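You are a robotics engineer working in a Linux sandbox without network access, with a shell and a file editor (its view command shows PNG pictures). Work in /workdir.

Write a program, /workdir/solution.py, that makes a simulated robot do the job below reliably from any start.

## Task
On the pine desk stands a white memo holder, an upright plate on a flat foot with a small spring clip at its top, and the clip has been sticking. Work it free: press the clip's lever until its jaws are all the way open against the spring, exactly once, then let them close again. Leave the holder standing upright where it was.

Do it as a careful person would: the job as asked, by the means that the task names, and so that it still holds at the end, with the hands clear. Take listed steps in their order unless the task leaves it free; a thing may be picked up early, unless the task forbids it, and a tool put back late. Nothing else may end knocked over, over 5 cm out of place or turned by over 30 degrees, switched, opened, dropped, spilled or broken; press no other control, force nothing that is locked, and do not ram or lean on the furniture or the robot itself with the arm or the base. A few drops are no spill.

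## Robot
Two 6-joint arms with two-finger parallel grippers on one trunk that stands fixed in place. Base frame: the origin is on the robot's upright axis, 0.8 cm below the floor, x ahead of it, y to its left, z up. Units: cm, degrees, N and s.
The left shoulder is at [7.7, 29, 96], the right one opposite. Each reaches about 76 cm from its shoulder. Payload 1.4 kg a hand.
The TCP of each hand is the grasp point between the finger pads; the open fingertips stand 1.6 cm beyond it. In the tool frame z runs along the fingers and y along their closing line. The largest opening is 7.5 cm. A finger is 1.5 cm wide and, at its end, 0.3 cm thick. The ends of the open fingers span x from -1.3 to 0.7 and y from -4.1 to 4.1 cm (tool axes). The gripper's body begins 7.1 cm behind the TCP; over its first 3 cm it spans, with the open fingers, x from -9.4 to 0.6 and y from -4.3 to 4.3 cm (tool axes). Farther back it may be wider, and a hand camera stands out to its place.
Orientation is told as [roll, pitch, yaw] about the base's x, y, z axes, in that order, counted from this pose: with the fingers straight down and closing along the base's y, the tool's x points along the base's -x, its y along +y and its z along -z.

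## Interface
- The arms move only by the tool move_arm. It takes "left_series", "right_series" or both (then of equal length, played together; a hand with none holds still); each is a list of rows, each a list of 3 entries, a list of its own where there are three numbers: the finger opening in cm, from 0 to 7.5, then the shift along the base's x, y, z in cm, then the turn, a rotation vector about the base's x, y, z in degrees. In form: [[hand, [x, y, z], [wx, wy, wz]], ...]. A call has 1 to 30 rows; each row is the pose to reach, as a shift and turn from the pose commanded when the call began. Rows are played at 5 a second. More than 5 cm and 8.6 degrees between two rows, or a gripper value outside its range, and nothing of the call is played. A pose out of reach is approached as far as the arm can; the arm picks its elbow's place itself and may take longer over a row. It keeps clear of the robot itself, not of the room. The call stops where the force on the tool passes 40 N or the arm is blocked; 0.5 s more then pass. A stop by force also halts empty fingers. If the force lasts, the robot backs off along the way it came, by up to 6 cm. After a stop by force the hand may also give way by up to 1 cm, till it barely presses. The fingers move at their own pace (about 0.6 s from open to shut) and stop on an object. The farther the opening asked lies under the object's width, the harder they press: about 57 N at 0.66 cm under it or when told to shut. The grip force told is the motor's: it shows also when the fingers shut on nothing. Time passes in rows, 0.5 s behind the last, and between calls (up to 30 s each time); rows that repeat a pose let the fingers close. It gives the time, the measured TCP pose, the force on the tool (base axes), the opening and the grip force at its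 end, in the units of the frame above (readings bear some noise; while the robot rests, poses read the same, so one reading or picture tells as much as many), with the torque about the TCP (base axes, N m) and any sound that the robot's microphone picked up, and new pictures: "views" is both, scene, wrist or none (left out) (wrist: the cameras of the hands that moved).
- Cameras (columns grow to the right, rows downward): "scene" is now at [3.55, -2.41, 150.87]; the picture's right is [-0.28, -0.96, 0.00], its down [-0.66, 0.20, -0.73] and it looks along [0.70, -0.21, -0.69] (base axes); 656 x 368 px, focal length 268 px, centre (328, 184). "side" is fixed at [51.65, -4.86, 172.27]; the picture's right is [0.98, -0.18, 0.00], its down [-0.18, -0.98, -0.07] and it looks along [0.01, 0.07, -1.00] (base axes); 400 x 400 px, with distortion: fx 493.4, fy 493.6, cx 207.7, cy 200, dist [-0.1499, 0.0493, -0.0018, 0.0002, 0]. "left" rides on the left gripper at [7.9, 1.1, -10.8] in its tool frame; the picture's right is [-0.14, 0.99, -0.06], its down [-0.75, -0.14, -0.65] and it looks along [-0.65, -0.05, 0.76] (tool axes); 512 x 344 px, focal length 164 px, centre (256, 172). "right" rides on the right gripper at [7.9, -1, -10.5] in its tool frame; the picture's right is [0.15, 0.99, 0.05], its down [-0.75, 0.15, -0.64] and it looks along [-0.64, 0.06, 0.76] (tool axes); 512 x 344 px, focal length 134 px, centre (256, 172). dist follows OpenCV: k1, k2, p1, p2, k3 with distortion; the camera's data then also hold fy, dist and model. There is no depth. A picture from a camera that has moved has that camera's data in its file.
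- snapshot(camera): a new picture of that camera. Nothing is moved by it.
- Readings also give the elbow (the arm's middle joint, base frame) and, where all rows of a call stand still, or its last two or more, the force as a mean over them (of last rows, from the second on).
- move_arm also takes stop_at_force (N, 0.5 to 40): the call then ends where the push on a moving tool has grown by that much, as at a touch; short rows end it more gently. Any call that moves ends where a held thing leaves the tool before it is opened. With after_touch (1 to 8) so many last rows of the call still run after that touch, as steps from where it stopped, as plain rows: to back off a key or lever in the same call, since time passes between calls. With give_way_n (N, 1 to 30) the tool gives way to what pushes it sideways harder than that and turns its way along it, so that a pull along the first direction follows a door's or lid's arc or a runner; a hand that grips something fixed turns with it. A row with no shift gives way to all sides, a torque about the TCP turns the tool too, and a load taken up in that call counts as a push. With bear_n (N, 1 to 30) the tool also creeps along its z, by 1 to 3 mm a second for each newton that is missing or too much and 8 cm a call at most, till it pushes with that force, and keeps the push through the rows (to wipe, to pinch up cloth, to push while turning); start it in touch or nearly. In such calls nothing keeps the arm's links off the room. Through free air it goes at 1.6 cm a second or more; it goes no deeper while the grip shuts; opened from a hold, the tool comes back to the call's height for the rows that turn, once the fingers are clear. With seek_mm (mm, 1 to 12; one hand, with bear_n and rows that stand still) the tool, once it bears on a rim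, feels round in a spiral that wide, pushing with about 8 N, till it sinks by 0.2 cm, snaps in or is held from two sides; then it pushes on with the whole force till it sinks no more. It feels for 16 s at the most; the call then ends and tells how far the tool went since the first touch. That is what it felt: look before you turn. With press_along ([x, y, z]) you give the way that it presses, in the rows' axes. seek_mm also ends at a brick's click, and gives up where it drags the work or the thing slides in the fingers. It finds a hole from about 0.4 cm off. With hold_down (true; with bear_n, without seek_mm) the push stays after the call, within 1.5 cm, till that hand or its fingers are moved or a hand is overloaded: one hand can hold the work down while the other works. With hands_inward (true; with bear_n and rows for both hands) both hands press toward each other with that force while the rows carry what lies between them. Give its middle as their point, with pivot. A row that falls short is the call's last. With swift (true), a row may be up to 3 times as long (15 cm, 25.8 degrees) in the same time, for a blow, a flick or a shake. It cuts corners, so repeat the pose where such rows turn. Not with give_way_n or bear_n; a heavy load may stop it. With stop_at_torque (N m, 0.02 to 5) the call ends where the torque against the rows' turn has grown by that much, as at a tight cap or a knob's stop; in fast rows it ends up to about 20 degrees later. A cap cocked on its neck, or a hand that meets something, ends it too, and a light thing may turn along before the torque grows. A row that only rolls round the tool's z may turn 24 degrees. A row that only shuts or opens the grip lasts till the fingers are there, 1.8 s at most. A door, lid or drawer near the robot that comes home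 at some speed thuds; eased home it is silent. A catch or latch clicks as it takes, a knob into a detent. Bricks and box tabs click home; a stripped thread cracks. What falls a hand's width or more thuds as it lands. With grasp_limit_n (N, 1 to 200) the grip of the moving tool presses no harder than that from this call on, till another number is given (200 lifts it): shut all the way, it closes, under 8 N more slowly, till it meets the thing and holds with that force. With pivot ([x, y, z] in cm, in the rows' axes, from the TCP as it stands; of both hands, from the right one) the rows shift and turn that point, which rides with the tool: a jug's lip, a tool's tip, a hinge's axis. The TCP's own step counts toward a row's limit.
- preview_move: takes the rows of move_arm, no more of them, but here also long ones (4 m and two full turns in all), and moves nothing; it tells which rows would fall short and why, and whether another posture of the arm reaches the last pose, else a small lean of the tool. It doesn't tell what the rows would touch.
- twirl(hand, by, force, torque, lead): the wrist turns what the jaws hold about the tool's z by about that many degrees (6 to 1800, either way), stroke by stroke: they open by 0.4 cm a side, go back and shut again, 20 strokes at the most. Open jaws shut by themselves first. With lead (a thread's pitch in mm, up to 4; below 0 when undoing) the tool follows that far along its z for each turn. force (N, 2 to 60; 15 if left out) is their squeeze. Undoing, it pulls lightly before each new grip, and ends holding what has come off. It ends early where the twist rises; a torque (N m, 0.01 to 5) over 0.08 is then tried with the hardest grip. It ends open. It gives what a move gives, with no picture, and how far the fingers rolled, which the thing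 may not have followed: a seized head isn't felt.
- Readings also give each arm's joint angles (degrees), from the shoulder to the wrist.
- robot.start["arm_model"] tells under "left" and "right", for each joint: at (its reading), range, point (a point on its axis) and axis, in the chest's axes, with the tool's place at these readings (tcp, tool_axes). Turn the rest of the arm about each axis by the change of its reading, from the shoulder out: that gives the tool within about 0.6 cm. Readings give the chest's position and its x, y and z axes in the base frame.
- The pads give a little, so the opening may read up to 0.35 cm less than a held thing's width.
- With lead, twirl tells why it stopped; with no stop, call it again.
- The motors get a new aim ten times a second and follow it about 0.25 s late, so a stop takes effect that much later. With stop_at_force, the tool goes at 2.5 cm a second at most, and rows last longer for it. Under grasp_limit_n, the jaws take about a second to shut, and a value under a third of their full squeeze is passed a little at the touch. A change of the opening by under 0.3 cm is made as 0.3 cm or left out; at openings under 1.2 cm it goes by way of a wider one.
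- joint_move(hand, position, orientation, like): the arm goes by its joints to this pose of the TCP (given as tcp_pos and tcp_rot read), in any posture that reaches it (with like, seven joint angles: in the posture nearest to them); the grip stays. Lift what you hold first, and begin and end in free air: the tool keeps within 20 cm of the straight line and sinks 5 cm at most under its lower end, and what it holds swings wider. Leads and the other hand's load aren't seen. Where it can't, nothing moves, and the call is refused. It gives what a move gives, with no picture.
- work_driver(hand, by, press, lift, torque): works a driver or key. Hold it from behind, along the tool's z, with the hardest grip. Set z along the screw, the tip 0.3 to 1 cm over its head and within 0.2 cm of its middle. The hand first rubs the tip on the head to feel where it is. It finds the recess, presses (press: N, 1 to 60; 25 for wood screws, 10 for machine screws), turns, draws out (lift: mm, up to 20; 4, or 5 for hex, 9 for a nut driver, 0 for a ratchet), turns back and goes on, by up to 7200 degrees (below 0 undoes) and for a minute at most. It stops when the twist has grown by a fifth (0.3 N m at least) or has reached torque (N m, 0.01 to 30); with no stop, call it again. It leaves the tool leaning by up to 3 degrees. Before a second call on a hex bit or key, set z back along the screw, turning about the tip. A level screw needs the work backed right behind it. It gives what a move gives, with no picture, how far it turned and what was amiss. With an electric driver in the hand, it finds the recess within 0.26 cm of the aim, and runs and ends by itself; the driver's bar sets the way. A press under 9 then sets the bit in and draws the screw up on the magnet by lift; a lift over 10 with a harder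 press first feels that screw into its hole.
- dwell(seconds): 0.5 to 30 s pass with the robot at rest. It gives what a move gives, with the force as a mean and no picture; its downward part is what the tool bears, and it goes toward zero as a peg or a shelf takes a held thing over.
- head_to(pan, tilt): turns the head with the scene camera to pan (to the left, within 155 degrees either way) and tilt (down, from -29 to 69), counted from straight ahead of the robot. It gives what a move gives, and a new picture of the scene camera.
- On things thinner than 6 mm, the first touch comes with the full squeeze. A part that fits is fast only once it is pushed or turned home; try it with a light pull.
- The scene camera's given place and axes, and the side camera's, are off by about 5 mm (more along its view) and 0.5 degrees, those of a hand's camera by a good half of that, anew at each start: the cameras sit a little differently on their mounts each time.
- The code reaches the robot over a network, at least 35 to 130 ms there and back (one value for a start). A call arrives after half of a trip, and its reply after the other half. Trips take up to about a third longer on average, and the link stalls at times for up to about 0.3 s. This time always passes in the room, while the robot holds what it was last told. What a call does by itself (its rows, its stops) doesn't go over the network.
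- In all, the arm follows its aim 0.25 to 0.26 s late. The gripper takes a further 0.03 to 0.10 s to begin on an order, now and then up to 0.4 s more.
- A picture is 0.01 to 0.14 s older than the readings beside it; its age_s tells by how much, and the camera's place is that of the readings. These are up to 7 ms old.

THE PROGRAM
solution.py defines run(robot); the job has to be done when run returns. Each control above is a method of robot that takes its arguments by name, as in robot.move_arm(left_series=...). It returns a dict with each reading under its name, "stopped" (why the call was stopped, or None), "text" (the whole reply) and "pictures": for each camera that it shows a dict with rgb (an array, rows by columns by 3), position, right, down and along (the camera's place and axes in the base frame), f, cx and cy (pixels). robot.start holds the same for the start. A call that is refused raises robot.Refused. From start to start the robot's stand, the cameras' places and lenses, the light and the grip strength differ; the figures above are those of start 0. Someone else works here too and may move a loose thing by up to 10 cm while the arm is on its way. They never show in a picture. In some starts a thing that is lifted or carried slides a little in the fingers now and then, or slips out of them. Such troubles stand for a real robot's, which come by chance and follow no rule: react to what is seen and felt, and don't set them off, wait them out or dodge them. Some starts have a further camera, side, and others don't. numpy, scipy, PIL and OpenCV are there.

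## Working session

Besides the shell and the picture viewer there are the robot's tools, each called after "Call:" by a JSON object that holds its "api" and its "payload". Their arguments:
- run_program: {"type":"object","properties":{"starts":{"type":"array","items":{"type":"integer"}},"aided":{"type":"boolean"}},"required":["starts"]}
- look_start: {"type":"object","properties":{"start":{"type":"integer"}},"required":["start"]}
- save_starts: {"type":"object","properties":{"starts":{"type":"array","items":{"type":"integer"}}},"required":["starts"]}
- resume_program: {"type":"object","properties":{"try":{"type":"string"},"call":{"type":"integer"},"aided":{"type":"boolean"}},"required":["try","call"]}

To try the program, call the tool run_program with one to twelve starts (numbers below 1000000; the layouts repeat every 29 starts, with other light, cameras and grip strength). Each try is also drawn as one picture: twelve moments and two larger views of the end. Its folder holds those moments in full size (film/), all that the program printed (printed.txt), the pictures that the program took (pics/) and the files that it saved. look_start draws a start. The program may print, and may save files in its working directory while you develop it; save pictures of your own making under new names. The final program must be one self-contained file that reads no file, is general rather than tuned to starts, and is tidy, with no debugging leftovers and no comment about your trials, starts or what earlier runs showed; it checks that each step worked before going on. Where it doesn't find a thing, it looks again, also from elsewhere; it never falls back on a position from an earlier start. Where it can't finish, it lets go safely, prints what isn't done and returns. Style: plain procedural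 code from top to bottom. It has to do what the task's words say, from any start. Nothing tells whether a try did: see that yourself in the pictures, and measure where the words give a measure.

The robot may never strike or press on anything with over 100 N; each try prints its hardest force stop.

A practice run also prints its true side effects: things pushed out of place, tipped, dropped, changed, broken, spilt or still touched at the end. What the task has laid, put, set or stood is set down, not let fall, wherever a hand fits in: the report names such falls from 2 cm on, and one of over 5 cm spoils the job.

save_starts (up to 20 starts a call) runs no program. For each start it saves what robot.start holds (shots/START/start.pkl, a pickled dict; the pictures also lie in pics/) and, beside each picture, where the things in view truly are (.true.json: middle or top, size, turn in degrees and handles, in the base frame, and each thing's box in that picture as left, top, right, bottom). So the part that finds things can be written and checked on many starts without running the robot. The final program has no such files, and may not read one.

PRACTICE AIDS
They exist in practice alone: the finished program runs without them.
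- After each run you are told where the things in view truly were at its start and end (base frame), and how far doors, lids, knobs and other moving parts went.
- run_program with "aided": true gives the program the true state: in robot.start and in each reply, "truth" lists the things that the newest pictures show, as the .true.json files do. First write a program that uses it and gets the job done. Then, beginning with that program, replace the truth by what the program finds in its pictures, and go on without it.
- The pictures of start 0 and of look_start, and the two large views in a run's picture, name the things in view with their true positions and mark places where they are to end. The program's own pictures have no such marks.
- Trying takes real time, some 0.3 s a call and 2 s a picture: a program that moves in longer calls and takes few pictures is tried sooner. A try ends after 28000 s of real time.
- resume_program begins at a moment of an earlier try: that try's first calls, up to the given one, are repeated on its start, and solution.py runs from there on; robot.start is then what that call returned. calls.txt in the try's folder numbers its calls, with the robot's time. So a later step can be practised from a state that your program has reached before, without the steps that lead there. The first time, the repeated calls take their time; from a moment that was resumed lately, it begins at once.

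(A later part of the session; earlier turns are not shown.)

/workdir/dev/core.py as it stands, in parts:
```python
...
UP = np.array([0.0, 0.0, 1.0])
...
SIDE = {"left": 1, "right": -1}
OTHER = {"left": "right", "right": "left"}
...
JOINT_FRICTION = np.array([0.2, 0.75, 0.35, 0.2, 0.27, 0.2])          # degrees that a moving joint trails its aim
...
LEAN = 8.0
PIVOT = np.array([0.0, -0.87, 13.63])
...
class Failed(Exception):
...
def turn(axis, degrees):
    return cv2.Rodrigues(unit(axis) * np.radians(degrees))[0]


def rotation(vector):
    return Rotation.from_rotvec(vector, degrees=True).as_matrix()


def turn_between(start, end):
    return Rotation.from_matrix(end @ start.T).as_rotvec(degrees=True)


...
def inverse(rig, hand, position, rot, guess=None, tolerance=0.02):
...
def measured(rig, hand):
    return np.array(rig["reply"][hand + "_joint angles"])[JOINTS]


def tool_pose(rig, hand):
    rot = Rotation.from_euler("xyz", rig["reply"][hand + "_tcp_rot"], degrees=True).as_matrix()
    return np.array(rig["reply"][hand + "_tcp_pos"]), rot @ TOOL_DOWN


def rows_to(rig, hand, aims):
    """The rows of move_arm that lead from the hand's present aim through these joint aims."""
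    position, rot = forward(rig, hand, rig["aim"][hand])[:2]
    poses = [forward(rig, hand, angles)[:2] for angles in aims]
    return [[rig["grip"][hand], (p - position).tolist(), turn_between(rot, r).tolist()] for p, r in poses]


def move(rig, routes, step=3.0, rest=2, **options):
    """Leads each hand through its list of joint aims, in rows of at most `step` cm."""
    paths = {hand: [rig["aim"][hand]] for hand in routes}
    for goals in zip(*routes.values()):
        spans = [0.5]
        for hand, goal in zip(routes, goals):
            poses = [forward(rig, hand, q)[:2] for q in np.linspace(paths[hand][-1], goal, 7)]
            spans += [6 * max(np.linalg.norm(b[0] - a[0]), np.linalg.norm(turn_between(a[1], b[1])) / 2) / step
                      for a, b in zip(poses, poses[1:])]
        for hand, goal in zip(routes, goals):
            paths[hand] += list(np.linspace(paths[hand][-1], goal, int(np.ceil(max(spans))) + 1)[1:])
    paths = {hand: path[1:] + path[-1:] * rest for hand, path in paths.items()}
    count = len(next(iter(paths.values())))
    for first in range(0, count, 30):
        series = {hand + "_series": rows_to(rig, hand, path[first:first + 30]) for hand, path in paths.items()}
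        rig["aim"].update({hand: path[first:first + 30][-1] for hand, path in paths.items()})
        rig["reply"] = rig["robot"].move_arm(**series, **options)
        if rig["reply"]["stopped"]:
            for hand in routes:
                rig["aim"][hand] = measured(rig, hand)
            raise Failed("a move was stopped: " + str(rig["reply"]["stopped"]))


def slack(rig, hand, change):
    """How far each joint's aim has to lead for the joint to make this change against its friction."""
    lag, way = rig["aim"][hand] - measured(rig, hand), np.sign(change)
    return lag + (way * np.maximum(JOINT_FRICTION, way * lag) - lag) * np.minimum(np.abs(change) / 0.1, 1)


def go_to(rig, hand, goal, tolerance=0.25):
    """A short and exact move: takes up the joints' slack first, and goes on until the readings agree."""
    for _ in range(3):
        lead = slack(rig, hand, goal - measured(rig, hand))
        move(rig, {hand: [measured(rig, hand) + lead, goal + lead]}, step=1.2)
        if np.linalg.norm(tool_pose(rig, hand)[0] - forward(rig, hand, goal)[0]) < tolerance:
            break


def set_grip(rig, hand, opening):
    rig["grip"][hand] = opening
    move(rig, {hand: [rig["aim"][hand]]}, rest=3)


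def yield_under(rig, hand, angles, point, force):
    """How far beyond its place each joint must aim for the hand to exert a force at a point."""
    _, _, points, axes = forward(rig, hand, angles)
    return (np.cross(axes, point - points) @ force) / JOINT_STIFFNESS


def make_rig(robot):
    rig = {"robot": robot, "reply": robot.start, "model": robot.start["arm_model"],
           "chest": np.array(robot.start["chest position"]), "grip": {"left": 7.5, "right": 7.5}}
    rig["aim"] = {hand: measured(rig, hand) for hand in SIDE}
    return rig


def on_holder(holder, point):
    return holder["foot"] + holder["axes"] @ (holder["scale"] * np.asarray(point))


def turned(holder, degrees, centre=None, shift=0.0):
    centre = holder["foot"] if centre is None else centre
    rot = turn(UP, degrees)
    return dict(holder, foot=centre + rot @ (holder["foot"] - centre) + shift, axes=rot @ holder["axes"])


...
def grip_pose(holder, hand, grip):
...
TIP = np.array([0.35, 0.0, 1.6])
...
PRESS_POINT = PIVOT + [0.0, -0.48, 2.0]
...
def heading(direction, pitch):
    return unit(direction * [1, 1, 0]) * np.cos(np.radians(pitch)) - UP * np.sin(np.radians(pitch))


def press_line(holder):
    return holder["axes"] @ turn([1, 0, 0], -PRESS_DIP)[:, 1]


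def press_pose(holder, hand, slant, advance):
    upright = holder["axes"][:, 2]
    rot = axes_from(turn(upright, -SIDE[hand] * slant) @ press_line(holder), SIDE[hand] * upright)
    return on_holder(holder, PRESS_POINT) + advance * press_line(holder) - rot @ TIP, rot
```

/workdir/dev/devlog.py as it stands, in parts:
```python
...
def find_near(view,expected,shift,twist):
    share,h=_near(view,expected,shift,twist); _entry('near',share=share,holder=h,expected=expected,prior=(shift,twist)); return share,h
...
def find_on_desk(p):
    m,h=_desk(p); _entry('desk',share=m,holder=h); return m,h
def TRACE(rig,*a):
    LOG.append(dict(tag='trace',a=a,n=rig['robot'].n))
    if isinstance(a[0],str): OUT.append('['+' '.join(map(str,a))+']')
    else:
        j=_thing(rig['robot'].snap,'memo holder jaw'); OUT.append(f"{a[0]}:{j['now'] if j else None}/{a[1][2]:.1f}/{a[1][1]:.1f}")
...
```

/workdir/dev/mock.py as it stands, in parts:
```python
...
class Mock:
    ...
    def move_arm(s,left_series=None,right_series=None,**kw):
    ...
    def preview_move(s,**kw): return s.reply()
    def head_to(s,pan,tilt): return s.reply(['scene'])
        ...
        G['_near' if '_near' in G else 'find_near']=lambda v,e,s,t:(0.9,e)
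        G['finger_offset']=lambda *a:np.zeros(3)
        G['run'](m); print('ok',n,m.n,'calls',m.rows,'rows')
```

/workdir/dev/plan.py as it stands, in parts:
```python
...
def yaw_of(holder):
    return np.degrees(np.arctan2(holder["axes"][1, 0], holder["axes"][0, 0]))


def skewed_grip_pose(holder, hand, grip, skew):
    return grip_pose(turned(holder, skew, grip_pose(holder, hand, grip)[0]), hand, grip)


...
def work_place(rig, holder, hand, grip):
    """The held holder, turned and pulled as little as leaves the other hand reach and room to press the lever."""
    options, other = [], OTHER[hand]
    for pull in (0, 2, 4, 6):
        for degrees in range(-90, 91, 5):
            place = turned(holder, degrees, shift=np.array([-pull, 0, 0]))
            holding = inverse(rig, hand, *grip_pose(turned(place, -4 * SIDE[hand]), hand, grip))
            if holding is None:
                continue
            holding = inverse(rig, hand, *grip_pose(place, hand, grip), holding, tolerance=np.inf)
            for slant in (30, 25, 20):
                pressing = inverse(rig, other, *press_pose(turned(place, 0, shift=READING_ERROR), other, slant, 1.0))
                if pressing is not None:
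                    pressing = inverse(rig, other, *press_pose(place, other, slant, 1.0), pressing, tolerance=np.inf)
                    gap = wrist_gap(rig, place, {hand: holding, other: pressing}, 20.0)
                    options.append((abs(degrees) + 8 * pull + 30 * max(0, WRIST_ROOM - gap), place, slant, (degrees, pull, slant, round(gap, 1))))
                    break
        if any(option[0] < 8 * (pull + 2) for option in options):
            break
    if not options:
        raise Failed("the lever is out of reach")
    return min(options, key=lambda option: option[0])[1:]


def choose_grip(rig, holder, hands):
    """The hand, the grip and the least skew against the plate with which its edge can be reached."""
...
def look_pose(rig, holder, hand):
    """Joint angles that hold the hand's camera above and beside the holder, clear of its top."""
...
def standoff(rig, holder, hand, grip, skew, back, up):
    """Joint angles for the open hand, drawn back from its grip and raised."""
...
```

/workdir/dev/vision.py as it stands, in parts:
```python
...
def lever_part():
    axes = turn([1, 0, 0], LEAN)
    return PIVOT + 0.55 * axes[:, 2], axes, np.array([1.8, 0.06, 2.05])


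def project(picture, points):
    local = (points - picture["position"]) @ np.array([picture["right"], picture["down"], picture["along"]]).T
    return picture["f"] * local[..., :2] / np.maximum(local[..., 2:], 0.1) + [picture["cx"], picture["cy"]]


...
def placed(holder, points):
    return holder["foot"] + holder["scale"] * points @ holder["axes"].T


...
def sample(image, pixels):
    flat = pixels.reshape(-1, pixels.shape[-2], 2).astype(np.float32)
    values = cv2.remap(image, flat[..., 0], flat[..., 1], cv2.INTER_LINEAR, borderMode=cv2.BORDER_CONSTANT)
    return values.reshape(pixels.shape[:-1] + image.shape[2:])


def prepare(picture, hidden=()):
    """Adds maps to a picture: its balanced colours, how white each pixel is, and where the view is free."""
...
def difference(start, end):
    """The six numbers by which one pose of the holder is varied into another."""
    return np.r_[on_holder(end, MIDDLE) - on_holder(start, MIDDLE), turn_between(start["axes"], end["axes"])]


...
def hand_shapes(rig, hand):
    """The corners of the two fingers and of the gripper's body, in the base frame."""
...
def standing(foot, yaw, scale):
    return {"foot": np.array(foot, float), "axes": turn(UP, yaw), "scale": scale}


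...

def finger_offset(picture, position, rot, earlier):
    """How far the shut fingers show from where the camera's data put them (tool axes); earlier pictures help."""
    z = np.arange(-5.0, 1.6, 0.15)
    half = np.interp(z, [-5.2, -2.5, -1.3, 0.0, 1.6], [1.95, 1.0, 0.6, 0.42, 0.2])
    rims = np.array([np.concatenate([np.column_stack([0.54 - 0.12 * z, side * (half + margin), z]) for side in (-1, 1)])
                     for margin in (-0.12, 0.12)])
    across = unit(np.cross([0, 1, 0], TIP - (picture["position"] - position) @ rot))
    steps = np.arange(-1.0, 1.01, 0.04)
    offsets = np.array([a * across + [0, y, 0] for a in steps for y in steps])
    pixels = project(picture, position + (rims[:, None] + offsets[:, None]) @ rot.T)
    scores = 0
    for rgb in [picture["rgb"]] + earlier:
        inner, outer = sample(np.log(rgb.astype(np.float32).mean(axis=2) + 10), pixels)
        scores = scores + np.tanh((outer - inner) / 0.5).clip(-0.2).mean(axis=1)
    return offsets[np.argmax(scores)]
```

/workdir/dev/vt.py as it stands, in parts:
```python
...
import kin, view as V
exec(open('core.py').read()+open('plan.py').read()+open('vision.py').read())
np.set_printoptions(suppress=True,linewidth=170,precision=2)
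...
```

```bash
cd /workdir/dev; python - <<'E'
p=open('plan.py').read()
p=p.replace("abs(degrees) + 8 * pull + 30","abs(degrees) + pull * (pull + 4) + 30").replace("option[0] < 8 * (pull + 2)","option[0] < (pull + 2) * (pull + 6)")
open('plan.py','w').write(p)
c=open('core.py').read()
a=c.index('def slack'); b=c.index('def go_to')
c=c[:a]+'''def slack(rig, hand, change):
    """How far each joint's aim has to lead for the joint to make this change against its friction."""
    lag, way = rig["aim"][hand] - measured(rig, hand), np.sign(change)
    sag = rig["sag"][hand] = np.clip(rig["sag"][hand], lag - JOINT_FRICTION - 0.4, lag + JOINT_FRICTION + 0.4)
    taut = way * (lag - sag) > 0.5 * JOINT_FRICTION
    return np.where(taut | (np.abs(change) < 0.1), lag, sag + way * JOINT_FRICTION)


'''+c[b:]
c=c.replace('''        rig["aim"].update({hand: path[first:first + 30][-1] for hand, path in paths.items()})
        rig["reply"] = rig["robot"].move_arm(**series, **options)
        if rig["reply"]["stopped"]:
            for hand in routes:
                rig["aim"][hand] = measured(rig, hand)
''','''        rig["reply"] = rig["robot"].move_arm(**series)
        rig["aim"].update({hand: path[first:first + 30][-1] for hand, path in paths.items()})
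        if rig["reply"]["stopped"]:
            rig["aim"].update({hand: measured(rig, hand) for hand in routes})
''').replace("rest=2, **options)","rest=2)")
c=c.replace('''    rig["aim"] = {hand: measured(rig, hand) for hand in SIDE}
''','''    rig["aim"] = {hand: measured(rig, hand) for hand in SIDE}
    rig["sag"] = {hand: np.zeros(6) for hand in SIDE}
''')
open('core.py','w').write(c)
v=open('vision.py').read()
v=v[:v.index('def finger_offset')]+'''def finger_offset(shots):
    """How far the fingers show from where the camera's data put them (tool axes), from shots of them open and shut."""
    z = np.arange(-5.6, 1.0, 0.2)
    half = np.interp(z, [-5.8, -3.1, -1.9, -0.6, 1.0], [1.85, 0.95, 0.57, 0.4, 0.2])
    best = np.zeros(3)
    for span in (1.0, 0.15):
        offsets = best + np.array(list(itertools.product(np.linspace(-span, span, 21), repeat=3)))
        scores = -0.1 * (offsets ** 2).sum(axis=1)
        for picture, (position, rot), opening in shots:
            rims = np.array([np.vstack([np.column_stack([0.85 - 0.12 * z, side * (opening / 2 + half + margin), z])
                                        for side in (-1, 1)]) for margin in (-0.12, 0.12)])
            pixels = project(picture, position + (rims[:, None] + offsets[:, None]) @ rot.T)
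            inner, outer = sample(np.log(picture["rgb"].astype(np.float32).mean(axis=2) + 10), pixels)
            scores += np.tanh((outer - inner) / 0.5).clip(-0.2).mean(axis=1)
        best = offsets[np.argmax(scores)]
    return best


def lever_looks(view, holder):
    """The colours over the place of the shut lever, below the point where it is pressed."""
    middle, axes, _ = lever_part()
    points = middle + np.array(list(itertools.product(np.linspace(-2.2, 2.2, 23), [0], np.linspace(-2.4, 0.8, 17)))) @ axes.T
    return sample(view["colour"], project(view, placed(holder, points))[None])
'''
open('vision.py','w').write(v)
E
cat > main.py <<'E'


# ---------------------------------------------------------------- the job

READY = np.array([0.0, -18, 122, 32, 76, -14])
BEARING = 2.5
PRESS_FORCES = (1, 3, 5, 7, 10, 13, 16, 19, 22, 25, 28)


def reach(rig, hand, position, rot, guess=None):
    for first in (measured(rig, hand) if guess is None else guess, None):
        angles = inverse(rig, hand, position, rot, first, tolerance=1.0)
        if angles is not None:
            return angles
    raise Failed("a pose of the " + hand + " hand is out of reach")


def snapshot(rig, camera):
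    return rig["robot"].snapshot(camera=camera)["pictures"][camera]


def survey(rig):
    """Takes both hands out of the way and finds the holder with the head's camera."""
    move(rig, {hand: [READY] for hand in SIDE}, step=3.8)
    match, holder = find_on_desk(snapshot(rig, "scene"))
    for pan, tilt in ((0, 48), (-20, 45), (20, 45), (0, 33)):
        if match > 0.86:
            break
        picture = rig["robot"].head_to(pan=pan, tilt=tilt)["pictures"]["scene"]
        match, holder = max((match, holder), find_on_desk(picture), key=lambda found: found[0])
    if match < 0.75:
        raise Failed("no upright holder is in sight")
    return holder


def see(rig, hand, expected, shift=0.6, twist=2.0):
    """The holder as this hand's camera shows it, in the frame of this arm's readings."""
    view = rig["view"] = prepare(snapshot(rig, hand), hand_shapes(rig, hand))
    share, holder = find_near(view, expected, shift, twist)
    if share < 0.7:
        wider = find_near(view, expected, 1.5 * shift, 2 * twist)
        share, holder = wider if wider[0] > share + 0.1 else (share, holder)
    if share < 0.5:
        raise Failed("the " + hand + " hand does not see the holder where it should be")
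    return holder


def take_hold(rig, holder):
    """Grips the plate by its edge, beside the clip."""
    hand, _, _ = choose_grip(rig, holder, [rig["holding"]] if rig["home"] else SIDE)
    rig["holding"], rig["grip"][hand] = hand, 7.5
    move(rig, {hand: [look_pose(rig, holder, hand)]})
    holder = see(rig, hand, holder, 2.2, 5)
    _, grip, skew = choose_grip(rig, holder, [hand])
    rig["at plate"] = True
    move(rig, {hand: [standoff(rig, holder, hand, grip, skew, 8, 7), standoff(rig, holder, hand, grip, skew, 6, 2.5)]})
    holder = see(rig, hand, holder, 1.2, 3)
    _, grip, skew = choose_grip(rig, holder, [hand])
    for _ in range(4):
        if inverse(rig, hand, *skewed_grip_pose(holder, hand, grip, skew), tolerance=0.2) is None:
            _, grip, skew = choose_grip(rig, holder, [hand])
        go_to(rig, hand, reach(rig, hand, *skewed_grip_pose(holder, hand, grip, skew)))
        holder = see(rig, hand, holder)
        miss = np.linalg.norm(skewed_grip_pose(holder, hand, grip, skew)[0] - tool_pose(rig, hand)[0])
        if miss < 0.4:
            break
    if miss > 0.7:
        raise Failed("the fingers did not get to the plate's edge")
    rig["home"], rig["astray"] = rig["home"] or holder, True
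    rig["lag"] = rig["aim"][hand] - measured(rig, hand)
    set_grip(rig, hand, 2.0)
    set_grip(rig, hand, 0.0)
    rig["held"] = turned(holder, skew, grip_pose(holder, hand, grip)[0]), tool_pose(rig, hand)
    check_hold(rig)
    return holder, grip


def held_holder(rig):
    """Where the holder is now, going by the hand that holds it."""
    holder, (before, rot_before) = rig["held"]
    now, rot_now = tool_pose(rig, rig["holding"])
    rot = rot_now @ rot_before.T
    return dict(holder, foot=now + rot @ (holder["foot"] - before), axes=rot @ holder["axes"])


def check_hold(rig):
    """Feels that the plate is between the fingers, and sees how it sits there."""
    hand = rig["holding"]
    for _ in range(3):
        if 0.1 < rig["reply"][hand + "_grip_width"] < 0.7:
            rig["held"] = see(rig, hand, held_holder(rig), twist=3), tool_pose(rig, hand)
            return
        TRACE(rig, "width", rig["reply"][hand + "_grip_width"])
        set_grip(rig, hand, 0.0)
    rig["held"] = None
    raise Failed("the plate is not flat between the fingers")


def carrying_pose(rig, target, share=1.0):
    """The pose of the holding hand when it has brought the holder this share of the way to the target."""
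    holder, (position, rot) = held_holder(rig), tool_pose(rig, rig["holding"])
    part = rotation(share * turn_between(holder["axes"], target["axes"]))
    return holder["foot"] + share * (target["foot"] - holder["foot"]) + part @ (position - holder["foot"]), part @ rot


def slide(rig, target, lead):
    """Slides the held holder over the desk, bearing lightly on it; gives by how much the joints fell short."""
    hand, route = rig["holding"], []
    angles, twist = measured(rig, hand), np.linalg.norm(difference(held_holder(rig), target)[3:])
    for share in np.linspace(0, 1, 2 + int(twist / 5))[1:]:
        position, rot = carrying_pose(rig, target, share)
        angles = reach(rig, hand, position, rot, angles)
        route.append(angles + lead + yield_under(rig, hand, angles, position, -BEARING * UP))
    move(rig, {hand: route}, step=1.5)
    check_hold(rig)
    return angles - measured(rig, hand)


def pressing_angles(rig, hand, holder, slant, advance):
    position, rot = press_pose(holder, hand, slant, advance)
    return reach(rig, hand, position - rot @ rig["finger offset"], rot)


def tip_on_lever(rig, hand, holder):
    """How far the fingertip is beside and above the point to be pressed, and how far it has turned the lever."""
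    position, rot = tool_pose(rig, hand)
    tip = (position + rot @ (TIP + rig["finger offset"]) - holder["foot"]) @ holder["axes"] / holder["scale"]
    aside, deeper, above = tip - PRESS_POINT
    arm = (PRESS_POINT - PIVOT)[2]
    return aside, above, LEAN + np.degrees(np.arctan2(deeper - arm * np.tan(np.radians(LEAN)), arm + above))


def hands_fit(rig, aims):
    """Whether the robot lets its two hands aim this close to each other."""
    series = {hand + "_series": rows_to(rig, hand, np.linspace(rig["aim"][hand], aim, 4)[1:]) for hand, aim in aims.items()}
    return "other arm" not in rig["robot"].preview_move(**series)["text"]


def bring_finger(rig, hand, slant):
    """Brings the shut fingers of the free hand in front of the lever, and learns where its camera shows them."""
    holder, shots = held_holder(rig), []
    for opening in (7.5, 0.0):
        set_grip(rig, hand, opening)
        shots.append((snapshot(rig, hand), tool_pose(rig, hand), opening))
    position, rot = press_pose(standing(holder["foot"], yaw_of(holder), holder["scale"]), hand, slant, -7)
    high = reach(rig, hand, position + 5 * UP - 3 * rot[:, 2], rot)
    rig["way back"] = [{hand: READY}, {hand: high}]
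    rig["grip"][hand] = 7.5
    move(rig, {hand: [high]})
    shots.append((snapshot(rig, hand), tool_pose(rig, hand), 7.5))
    set_grip(rig, hand, 0.0)
    move(rig, {hand: [reach(rig, hand, position + UP, rot)]})
    rig["way back"].append({hand: rig["aim"][hand]})
    holder = see(rig, hand, holder, 2.2, 5)
    rig["finger offset"] = finger_offset(shots + [(rig["view"], tool_pose(rig, hand), 0.0)])
    while slant > 5 and inverse(rig, hand, *press_pose(holder, hand, slant, 1.2), measured(rig, hand)) is None:
        slant -= 2
    TRACE(rig, "finger", rig["finger offset"].round(1), slant)
    go_to(rig, hand, pressing_angles(rig, hand, holder, slant, -3.0), tolerance=0.6)
    return see(rig, hand, holder), slant


def press(rig, hand, holder, slant, trim):
    """Pushes the lever harder and harder while the other hand pushes back, until the lever yields no more.

    Ends early if the fingertip is off its point, and then gives the way by which it is off."""
    holding = rig["holding"]
    rest, anchor, held = rig["aim"][holding], measured(rig, holding), held_holder(rig)
    touching, through = [pressing_angles(rig, hand, turned(holder, 0, shift=trim), slant, advance) for advance in (0, 1)]
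    lead = slack(rig, hand, through - measured(rig, hand))
    move(rig, {hand: [measured(rig, hand) + lead]}, rest=0)
    push, resist, opened = press_line(holder), -heading(held["axes"][:, 1], 0), []
    for force in PRESS_FORCES:
        angles = touching + min(force / 10, 1) * (through - touching)
        aims = {holding: rest + yield_under(rig, holding, anchor, on_holder(held, PRESS_POINT), force * resist),
                hand: angles + lead + yield_under(rig, hand, angles, on_holder(holder, PRESS_POINT), force * push)}
        if force > 10 and not hands_fit(rig, aims):
            TRACE(rig, "guard", force)
            break
        rig["pressed"] |= force > 10
        move(rig, {name: [aim] for name, aim in aims.items()}, step=0.35, rest=3)
        holder = see(rig, hand, holder)
        aside, above, angle = tip_on_lever(rig, hand, holder)
        TRACE(rig, force, (aside, above, angle))
        opened.append(angle)
        margin = 0.0 if force < 5 else 0.4
        if abs(above) > 0.38 + margin or abs(aside) > 0.9 + 2 * margin or angle - opened[0] > 40:
            return holder["axes"] @ [aside, 0, above]
        rig["pressed"] |= angle - opened[0] > 18
        rig["wide open"] = len(opened) > 2 and angle - opened[0] > 15 and angle - opened[-3] < 3
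        rig["open looks"] = lever_looks(rig["view"], holder)
        if rig["wide open"] and force >= 19:
            break
    return np.zeros(3)


def work_lever(rig, slant):
    """Presses the lever once; a touch that lands badly is taken back before the jaws have opened."""
    hand, trim = OTHER[rig["holding"]], np.zeros(3)
    holder, slant = bring_finger(rig, hand, slant)
    for _ in range(6):
        go_to(rig, hand, pressing_angles(rig, hand, holder, slant, -1.4))
        holder = see(rig, hand, holder)
        shut_looks = lever_looks(rig["view"], holder)
        rig["way back"].append(dict(rig["aim"]))
        go_to(rig, hand, pressing_angles(rig, hand, holder, slant, -0.6))
        trim = trim - 0.5 * press(rig, hand, see(rig, hand, holder), slant, trim)
        retrace(rig, keep=3)
        holder = see(rig, hand, holder, 1.0, 3)
        if rig["pressed"]:
            looks = lever_looks(rig["view"], holder)
            TRACE(rig, "shut", np.abs(looks - shut_looks).mean().round(3), np.abs(looks - rig["open looks"]).mean().round(3))
            rig["shut again"] = np.abs(looks - shut_looks).mean() < np.abs(looks - rig["open looks"]).mean()
            return
    raise Failed("the fingertip did not stay on the lever")


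def retrace(rig, keep=0):
    """Eases off the lever and takes the pressing hand back the way it came."""
    while len(rig["way back"]) > keep:
        aims = rig["way back"].pop()
        move(rig, {hand: [aim] for hand, aim in aims.items()}, step=0.4 if len(aims) == 2 else 3.0)


def set_back(rig):
    """Slides the holder back to where it stood, turned as little from it as the arm's reach allows."""
    hand, lead = rig["holding"], rig["lag"]
    check_hold(rig)
    for skew in range(0, 61, 2):
        target = turned(rig["home"], SIDE[hand] * skew, shift=np.array([-max(0, skew - 16) / 6, 0, 0]))
        if inverse(rig, hand, *carrying_pose(rig, target), measured(rig, hand), tolerance=0.2) is not None:
            break
    for _ in range(3):
        miss = difference(held_holder(rig), target)
        if np.linalg.norm(miss[:3]) < 0.6 and np.linalg.norm(miss[3:]) < 4:
            break
        lead = lead + 0.7 * slide(rig, target, lead)


def let_go(rig):
    """Opens the fingers little by little, and sees whether the holder stands where it stood."""
    hand, expected, rig["held"] = rig["holding"], rig["held"] and held_holder(rig), None
    for opening in (1.5, 2.5, 4.0, 7.5):
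        if opening > rig["grip"][hand]:
            set_grip(rig, hand, opening)
    if expected:
        miss = difference(rig["home"], see(rig, hand, expected, twist=3))
        TRACE(rig, "miss", miss.round(1)[[0, 1, 2, 5]])
        rig["astray"] = np.linalg.norm(miss[:3]) > 2.5 or np.linalg.norm(miss[3:]) > 26


def draw_off(rig):
    """Draws the open hand off the plate."""
    hand, rig["at plate"] = rig["holding"], False
    (position, rot), route = tool_pose(rig, hand), []
    for back, up in ((4, 2), (8, 7)):
        place = position - back * heading(rot[:, 2], 0) + up * UP
        options = [inverse(rig, hand, place, turn(UP, SIDE[hand] * extra) @ rot, measured(rig, hand), tolerance=0.5)
                   for extra in range(0, 31, 3)]
        route += [angles for angles in options if angles is not None][:1]
    move(rig, {hand: route + [READY]}, step=2.5)


def hold_and_press(rig, holder):
    holder, grip = take_hold(rig, holder)
    if not rig["pressed"]:
        place, slant, info = work_place(rig, holder, rig["holding"], grip)
        TRACE(rig, "plan", rig["holding"], grip[0], *info)
        slide(rig, place, rig["lag"])
        work_lever(rig, slant)


def attempt(step, rig, *arguments):
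    try:
        return step(rig, *arguments)
    except (Failed, rig["robot"].Refused) as trouble:
        print("Trouble:", trouble)


def run(robot):
    rig = make_rig(robot)
    rig.update({"home": None, "held": None, "holding": None, "at plate": False, "astray": False, "way back": [],
                "pressed": False, "wide open": False, "shut again": False})
    first = holder = attempt(survey, rig)
    for _ in range(4):
        if holder is None or rig["pressed"] and not rig["astray"]:
            break
        attempt(hold_and_press, rig, holder)
        while rig["way back"]:
            attempt(retrace, rig)
        if rig["held"]:
            attempt(set_back, rig)
        if rig["at plate"]:
            attempt(let_go, rig)
            attempt(draw_off, rig)
        holder = attempt(survey, rig)
    TRACE(rig, "end", difference(first, holder).round(1)[[0, 1, 5]])
    checks = {"the lever was not pressed": rig["pressed"],
              "the jaws were not seen all the way open": rig["wide open"],
              "the jaws were not seen shut again": rig["shut again"],
              "the holder was not seen standing where it stood": holder and not rig["astray"]}
    missing = [text for text, passed in checks.items() if not passed]
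    print("Not done: " + "; ".join(missing) if missing else "Done.")
E
sed -i "s/lambda \*a:np.zeros(3)/(lambda f:lambda a:0*f(a))(G['finger_offset'])/; s/        G\['run'\](m)/        G['JOINT_FRICTION']=G['JOINT_FRICTION']*0; G['run'](m)/" mock.py
cat core.py plan.py vision.py main.py devlog.py > ../solution.py; python mock.py 5 41 | cut -c1-500
```

```text
Not done: the jaws were not seen all the way open; the jaws were not seen shut again
[plan left 25.0 -70 2 30 19.9] [finger [ 0. -0.  0.] 30] 1:-0.0/4.6/-0.0 3:-0.0/14.1/0.0 5:-0.0/23.2/-0.0 7:-0.0/31.4/0.0 10:-0.0/41.9/-0.0 13:-0.0/44.6/0.0 16:-0.0/46.9/0.1 [shut 0.0 0.0] [miss [-0.1  0.1 -0.2 -0.1]] [end [0. 0. 0.]] min share 0.9
ok 5 68 calls 456 rows
Not done: the jaws were not seen all the way open; the jaws were not seen shut again
[plan left 5.0 20 0 30 24.9] [finger [ 0. -0. -0.] 30] 1:-0.0/4.4/-0.0 3:-0.0/14.2/-0.0 5:-0.0/23.7/-0.1 7:-0.0/32.6/-0.1 10:-0.0/44.0/-0.2 [shut 0.0 0.0] [miss [-0.1  0.  -0.2 12.1]] [end [0. 0. 0.]] min share 0.9
ok 41 59 calls 338 rows
```

```bash
cd /workdir/dev && wc -l core.py plan.py vision.py main.py devlog.py && cat core.py plan.py
```

```text
  196 core.py
   78 plan.py
  279 vision.py
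  303 main.py
   41 devlog.py
  897 total
import itertools

import cv2
import numpy as np
from scipy.optimize import minimize
from scipy.spatial.transform import Rotation

UP = np.array([0.0, 0.0, 1.0])
TOOL_DOWN = np.diag([-1.0, 1.0, -1.0])
SIDE = {"left": 1, "right": -1}
OTHER = {"left": "right", "right": "left"}
JOINTS = [0, 1, 3, 4, 5, 6]
JOINT_STIFFNESS = np.array([140.0, 140.0, 140.0, 17.5, 17.5, 17.5])   # N cm per degree
JOINT_FRICTION = np.array([0.2, 0.75, 0.35, 0.2, 0.27, 0.2])          # degrees that a moving joint trails its aim
LEAST_ELBOW_BEND = 16.0
LEAST_WRIST_BEND = 11.0
LEAN = 8.0
PIVOT = np.array([0.0, -0.87, 13.63])
MIDDLE = np.array([0.0, 0.0, 7.0])
HALF_WIDTH = 4.25
DESK_HEIGHT = 75.2


class Failed(Exception):
    pass


def unit(v):
    return np.asarray(v, float) / np.linalg.norm(v)


def turn(axis, degrees):
    return cv2.Rodrigues(unit(axis) * np.radians(degrees))[0]


def rotation(vector):
    return Rotation.from_rotvec(vector, degrees=True).as_matrix()


def turn_between(start, end):
    return Rotation.from_matrix(end @ start.T).as_rotvec(degrees=True)


def axes_from(z, y):
    z = unit(z)
    y = unit(y - z * (y @ z))
    return np.column_stack([np.cross(y, z), y, z])


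def forward(rig, hand, angles):
    model = rig["model"][hand]
    rot, shift, points, axes = np.eye(3), rig["chest"], [], []
    for angle, j in zip(angles, JOINTS):
        point, axis = np.array(model["point"][j]), unit(model["axis"][j])
        points.append(rot @ point + shift)
        axes.append(rot @ axis)
        rot = rot @ turn(axis, angle - model["at"][j])
        shift = points[-1] - rot @ point
    return rot @ model["tcp"] + shift, rot @ np.array(model["tool_axes"]).T, np.array(points), np.array(axes)


def inverse(rig, hand, position, rot, guess=None, tolerance=0.02):
    low, high = np.array(rig["model"][hand]["range"])[JOINTS].T + [[3.0], [-3.0]]
    low[[2, 4]] = LEAST_ELBOW_BEND, LEAST_WRIST_BEND
    angles = np.array([15.0, 30, 90, -20, 90, 0]) if guess is None else np.array(guess)
    for _ in range(40):
        p, r, points, axes = forward(rig, hand, angles)
        error = np.r_[position - p, 0.3 * turn_between(r, rot)]
        if np.linalg.norm(error) < 0.02:
            break
        jacobian = np.vstack([np.radians(np.cross(axes, p - points)).T, 0.3 * axes.T])
        step = np.linalg.solve(jacobian.T @ jacobian + 1e-4 * np.eye(6), jacobian.T @ error)
        moved = np.clip(angles + step * min(1.0, 20 / np.abs(step).max()), low, high)
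        if np.abs(moved - angles).max() < 0.005:
            break
        angles = moved
    return angles if np.linalg.norm(error) < tolerance else None


def measured(rig, hand):
    return np.array(rig["reply"][hand + "_joint angles"])[JOINTS]


def tool_pose(rig, hand):
    rot = Rotation.from_euler("xyz", rig["reply"][hand + "_tcp_rot"], degrees=True).as_matrix()
    return np.array(rig["reply"][hand + "_tcp_pos"]), rot @ TOOL_DOWN


def rows_to(rig, hand, aims):
    """The rows of move_arm that lead from the hand's present aim through these joint aims."""
    position, rot = forward(rig, hand, rig["aim"][hand])[:2]
    poses = [forward(rig, hand, angles)[:2] for angles in aims]
    return [[rig["grip"][hand], (p - position).tolist(), turn_between(rot, r).tolist()] for p, r in poses]


def move(rig, routes, step=3.0, rest=2):
    """Leads each hand through its list of joint aims, in rows of at most `step` cm."""
    paths = {hand: [rig["aim"][hand]] for hand in routes}
    for goals in zip(*routes.values()):
        spans = [0.5]
        for hand, goal in zip(routes, goals):
            poses = [forward(rig, hand, q)[:2] for q in np.linspace(paths[hand][-1], goal, 7)]
            spans += [6 * max(np.linalg.norm(b[0] - a[0]), np.linalg.norm(turn_between(a[1], b[1])) / 2) / step
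                      for a, b in zip(poses, poses[1:])]
        for hand, goal in zip(routes, goals):
            paths[hand] += list(np.linspace(paths[hand][-1], goal, int(np.ceil(max(spans))) + 1)[1:])
    paths = {hand: path[1:] + path[-1:] * rest for hand, path in paths.items()}
    count = len(next(iter(paths.values())))
    for first in range(0, count, 30):
        series = {hand + "_series": rows_to(rig, hand, path[first:first + 30]) for hand, path in paths.items()}
        rig["reply"] = rig["robot"].move_arm(**series)
        rig["aim"].update({hand: path[first:first + 30][-1] for hand, path in paths.items()})
        if rig["reply"]["stopped"]:
            rig["aim"].update({hand: measured(rig, hand) for hand in routes})
            raise Failed("a move was stopped: " + str(rig["reply"]["stopped"]))


def slack(rig, hand, change):
    """How far each joint's aim has to lead for the joint to make this change against its friction."""
    lag, way = rig["aim"][hand] - measured(rig, hand), np.sign(change)
    sag = rig["sag"][hand] = np.clip(rig["sag"][hand], lag - JOINT_FRICTION - 0.4, lag + JOINT_FRICTION + 0.4)
    taut = way * (lag - sag) > 0.5 * JOINT_FRICTION
    return np.where(taut | (np.abs(change) < 0.1), lag, sag + way * JOINT_FRICTION)


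def go_to(rig, hand, goal, tolerance=0.25):
    """A short and exact move: takes up the joints' slack first, and goes on until the readings agree."""
    for _ in range(3):
        lead = slack(rig, hand, goal - measured(rig, hand))
        move(rig, {hand: [measured(rig, hand) + lead, goal + lead]}, step=1.2)
        if np.linalg.norm(tool_pose(rig, hand)[0] - forward(rig, hand, goal)[0]) < tolerance:
            break


def set_grip(rig, hand, opening):
    rig["grip"][hand] = opening
    move(rig, {hand: [rig["aim"][hand]]}, rest=3)


def yield_under(rig, hand, angles, point, force):
    """How far beyond its place each joint must aim for the hand to exert a force at a point."""
    _, _, points, axes = forward(rig, hand, angles)
    return (np.cross(axes, point - points) @ force) / JOINT_STIFFNESS


def make_rig(robot):
    rig = {"robot": robot, "reply": robot.start, "model": robot.start["arm_model"],
           "chest": np.array(robot.start["chest position"]), "grip": {"left": 7.5, "right": 7.5}}
    rig["aim"] = {hand: measured(rig, hand) for hand in SIDE}
    rig["sag"] = {hand: np.zeros(6) for hand in SIDE}
    return rig


def on_holder(holder, point):
    return holder["foot"] + holder["axes"] @ (holder["scale"] * np.asarray(point))


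def turned(holder, degrees, centre=None, shift=0.0):
    centre = holder["foot"] if centre is None else centre
    rot = turn(UP, degrees)
    return dict(holder, foot=centre + rot @ (holder["foot"] - centre) + shift, axes=rot @ holder["axes"])


FINGER_CORNER = np.array([-0.85, 0.0, 1.6])
GRIPS = [(25.0, 2.6, 3.4), (20.0, 2.6, 3.1), (15.0, 2.6, 2.9), (10.0, 2.2, 1.9), (5.0, 1.8, 1.2)]   # pitch, inset from the edge, drop under the pivot


def grip_pose(holder, hand, grip):
    pitch, inset, drop = grip
    along = SIDE[hand] * holder["axes"][:, 0]
    rising = holder["axes"] @ turn([1, 0, 0], -LEAN) @ UP
    behind = np.cross(rising, holder["axes"][:, 0])
    k = holder["scale"]
    corner = on_holder(holder, PIVOT) + 0.76 * k * behind - drop * rising + (inset - HALF_WIDTH) * k * along
    rot = axes_from(along * np.cos(np.radians(pitch)) - rising * np.sin(np.radians(pitch)), SIDE[hand] * behind)
    return corner - rot @ FINGER_CORNER, rot


TIP = np.array([0.35, 0.0, 1.6])
WRIST = np.array([-4.4, 0.0, -16.6])
PRESS_POINT = PIVOT + [0.0, -0.48, 2.0]
PRESS_DIP = 10.0


def heading(direction, pitch):
    return unit(direction * [1, 1, 0]) * np.cos(np.radians(pitch)) - UP * np.sin(np.radians(pitch))


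def press_line(holder):
    return holder["axes"] @ turn([1, 0, 0], -PRESS_DIP)[:, 1]


def press_pose(holder, hand, slant, advance):
    upright = holder["axes"][:, 2]
    rot = axes_from(turn(upright, -SIDE[hand] * slant) @ press_line(holder), SIDE[hand] * upright)
    return on_holder(holder, PRESS_POINT) + advance * press_line(holder) - rot @ TIP, rot


READING_ERROR = np.array([3.5, 0.0, -3.0])
WRIST_ROOM = 20.0


def yaw_of(holder):
    return np.degrees(np.arctan2(holder["axes"][1, 0], holder["axes"][0, 0]))


def skewed_grip_pose(holder, hand, grip, skew):
    return grip_pose(turned(holder, skew, grip_pose(holder, hand, grip)[0]), hand, grip)


def wrist_gap(rig, holder, angles, force):
    """The distance between the wrists' aims while the hands push against each other with this force."""
    wrists = []
    for sign, (hand, q) in zip((-1, 1), angles.items()):
        push = sign * force * press_line(holder)
        p, r = forward(rig, hand, q + yield_under(rig, hand, q, on_holder(holder, PRESS_POINT), push))[:2]
        wrists.append(p + r @ WRIST)
    return np.linalg.norm(wrists[0] - wrists[1])


def work_place(rig, holder, hand, grip):
    """The held holder, turned and pulled as little as leaves the other hand reach and room to press the lever."""
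    options, other = [], OTHER[hand]
    for pull in (0, 2, 4, 6):
        for degrees in range(-90, 91, 5):
            place = turned(holder, degrees, shift=np.array([-pull, 0, 0]))
            holding = inverse(rig, hand, *grip_pose(turned(place, -4 * SIDE[hand]), hand, grip))
            if holding is None:
                continue
            holding = inverse(rig, hand, *grip_pose(place, hand, grip), holding, tolerance=np.inf)
            for slant in (30, 25, 20):
                pressing = inverse(rig, other, *press_pose(turned(place, 0, shift=READING_ERROR), other, slant, 1.0))
                if pressing is not None:
                    pressing = inverse(rig, other, *press_pose(place, other, slant, 1.0), pressing, tolerance=np.inf)
                    gap = wrist_gap(rig, place, {hand: holding, other: pressing}, 20.0)
                    options.append((abs(degrees) + pull * (pull + 4) + 30 * max(0, WRIST_ROOM - gap), place, slant, (degrees, pull, slant, round(gap, 1))))
                    break
        if any(option[0] < (pull + 2) * (pull + 6) for option in options):
            break
    if not options:
        raise Failed("the lever is out of reach")
    return min(options, key=lambda option: option[0])[1:]


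def choose_grip(rig, holder, hands):
    """The hand, the grip and the least skew against the plate with which its edge can be reached."""
    for skew in range(0, 41, 2):
        for grip in GRIPS:
            for hand in hands:
                if inverse(rig, hand, *skewed_grip_pose(holder, hand, grip, SIDE[hand] * skew)) is not None:
                    return hand, grip, SIDE[hand] * skew
    raise Failed("the holder's edge is out of reach")


def look_pose(rig, holder, hand):
    """Joint angles that hold the hand's camera above and beside the holder, clear of its top."""
    for distance, pitch in ((11, 50), (14, 46), (17, 42), (21, 38), (26, 34)):
        for aside in (25, 10, 40, -15, 55):
            toward = turn(UP, SIDE[hand] * aside) @ holder["axes"][:, 0] * SIDE[hand]
            rot = axes_from(heading(toward, pitch), np.cross(UP, toward))
            angles = inverse(rig, hand, holder["foot"] + 21 * UP - distance * heading(toward, 0), rot)
            if angles is not None:
                return angles
    raise Failed("no hand can look at the holder")


def standoff(rig, holder, hand, grip, skew, back, up):
    """Joint angles for the open hand, drawn back from its grip and raised."""
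    for extra in range(0, 31, 3):
        position, rot = skewed_grip_pose(holder, hand, grip, skew + SIDE[hand] * extra)
        angles = inverse(rig, hand, position - back * heading(rot[:, 2], 0) + up * UP, rot)
        if angles is not None:
            return angles
    raise Failed("the holder's edge is out of reach")
```

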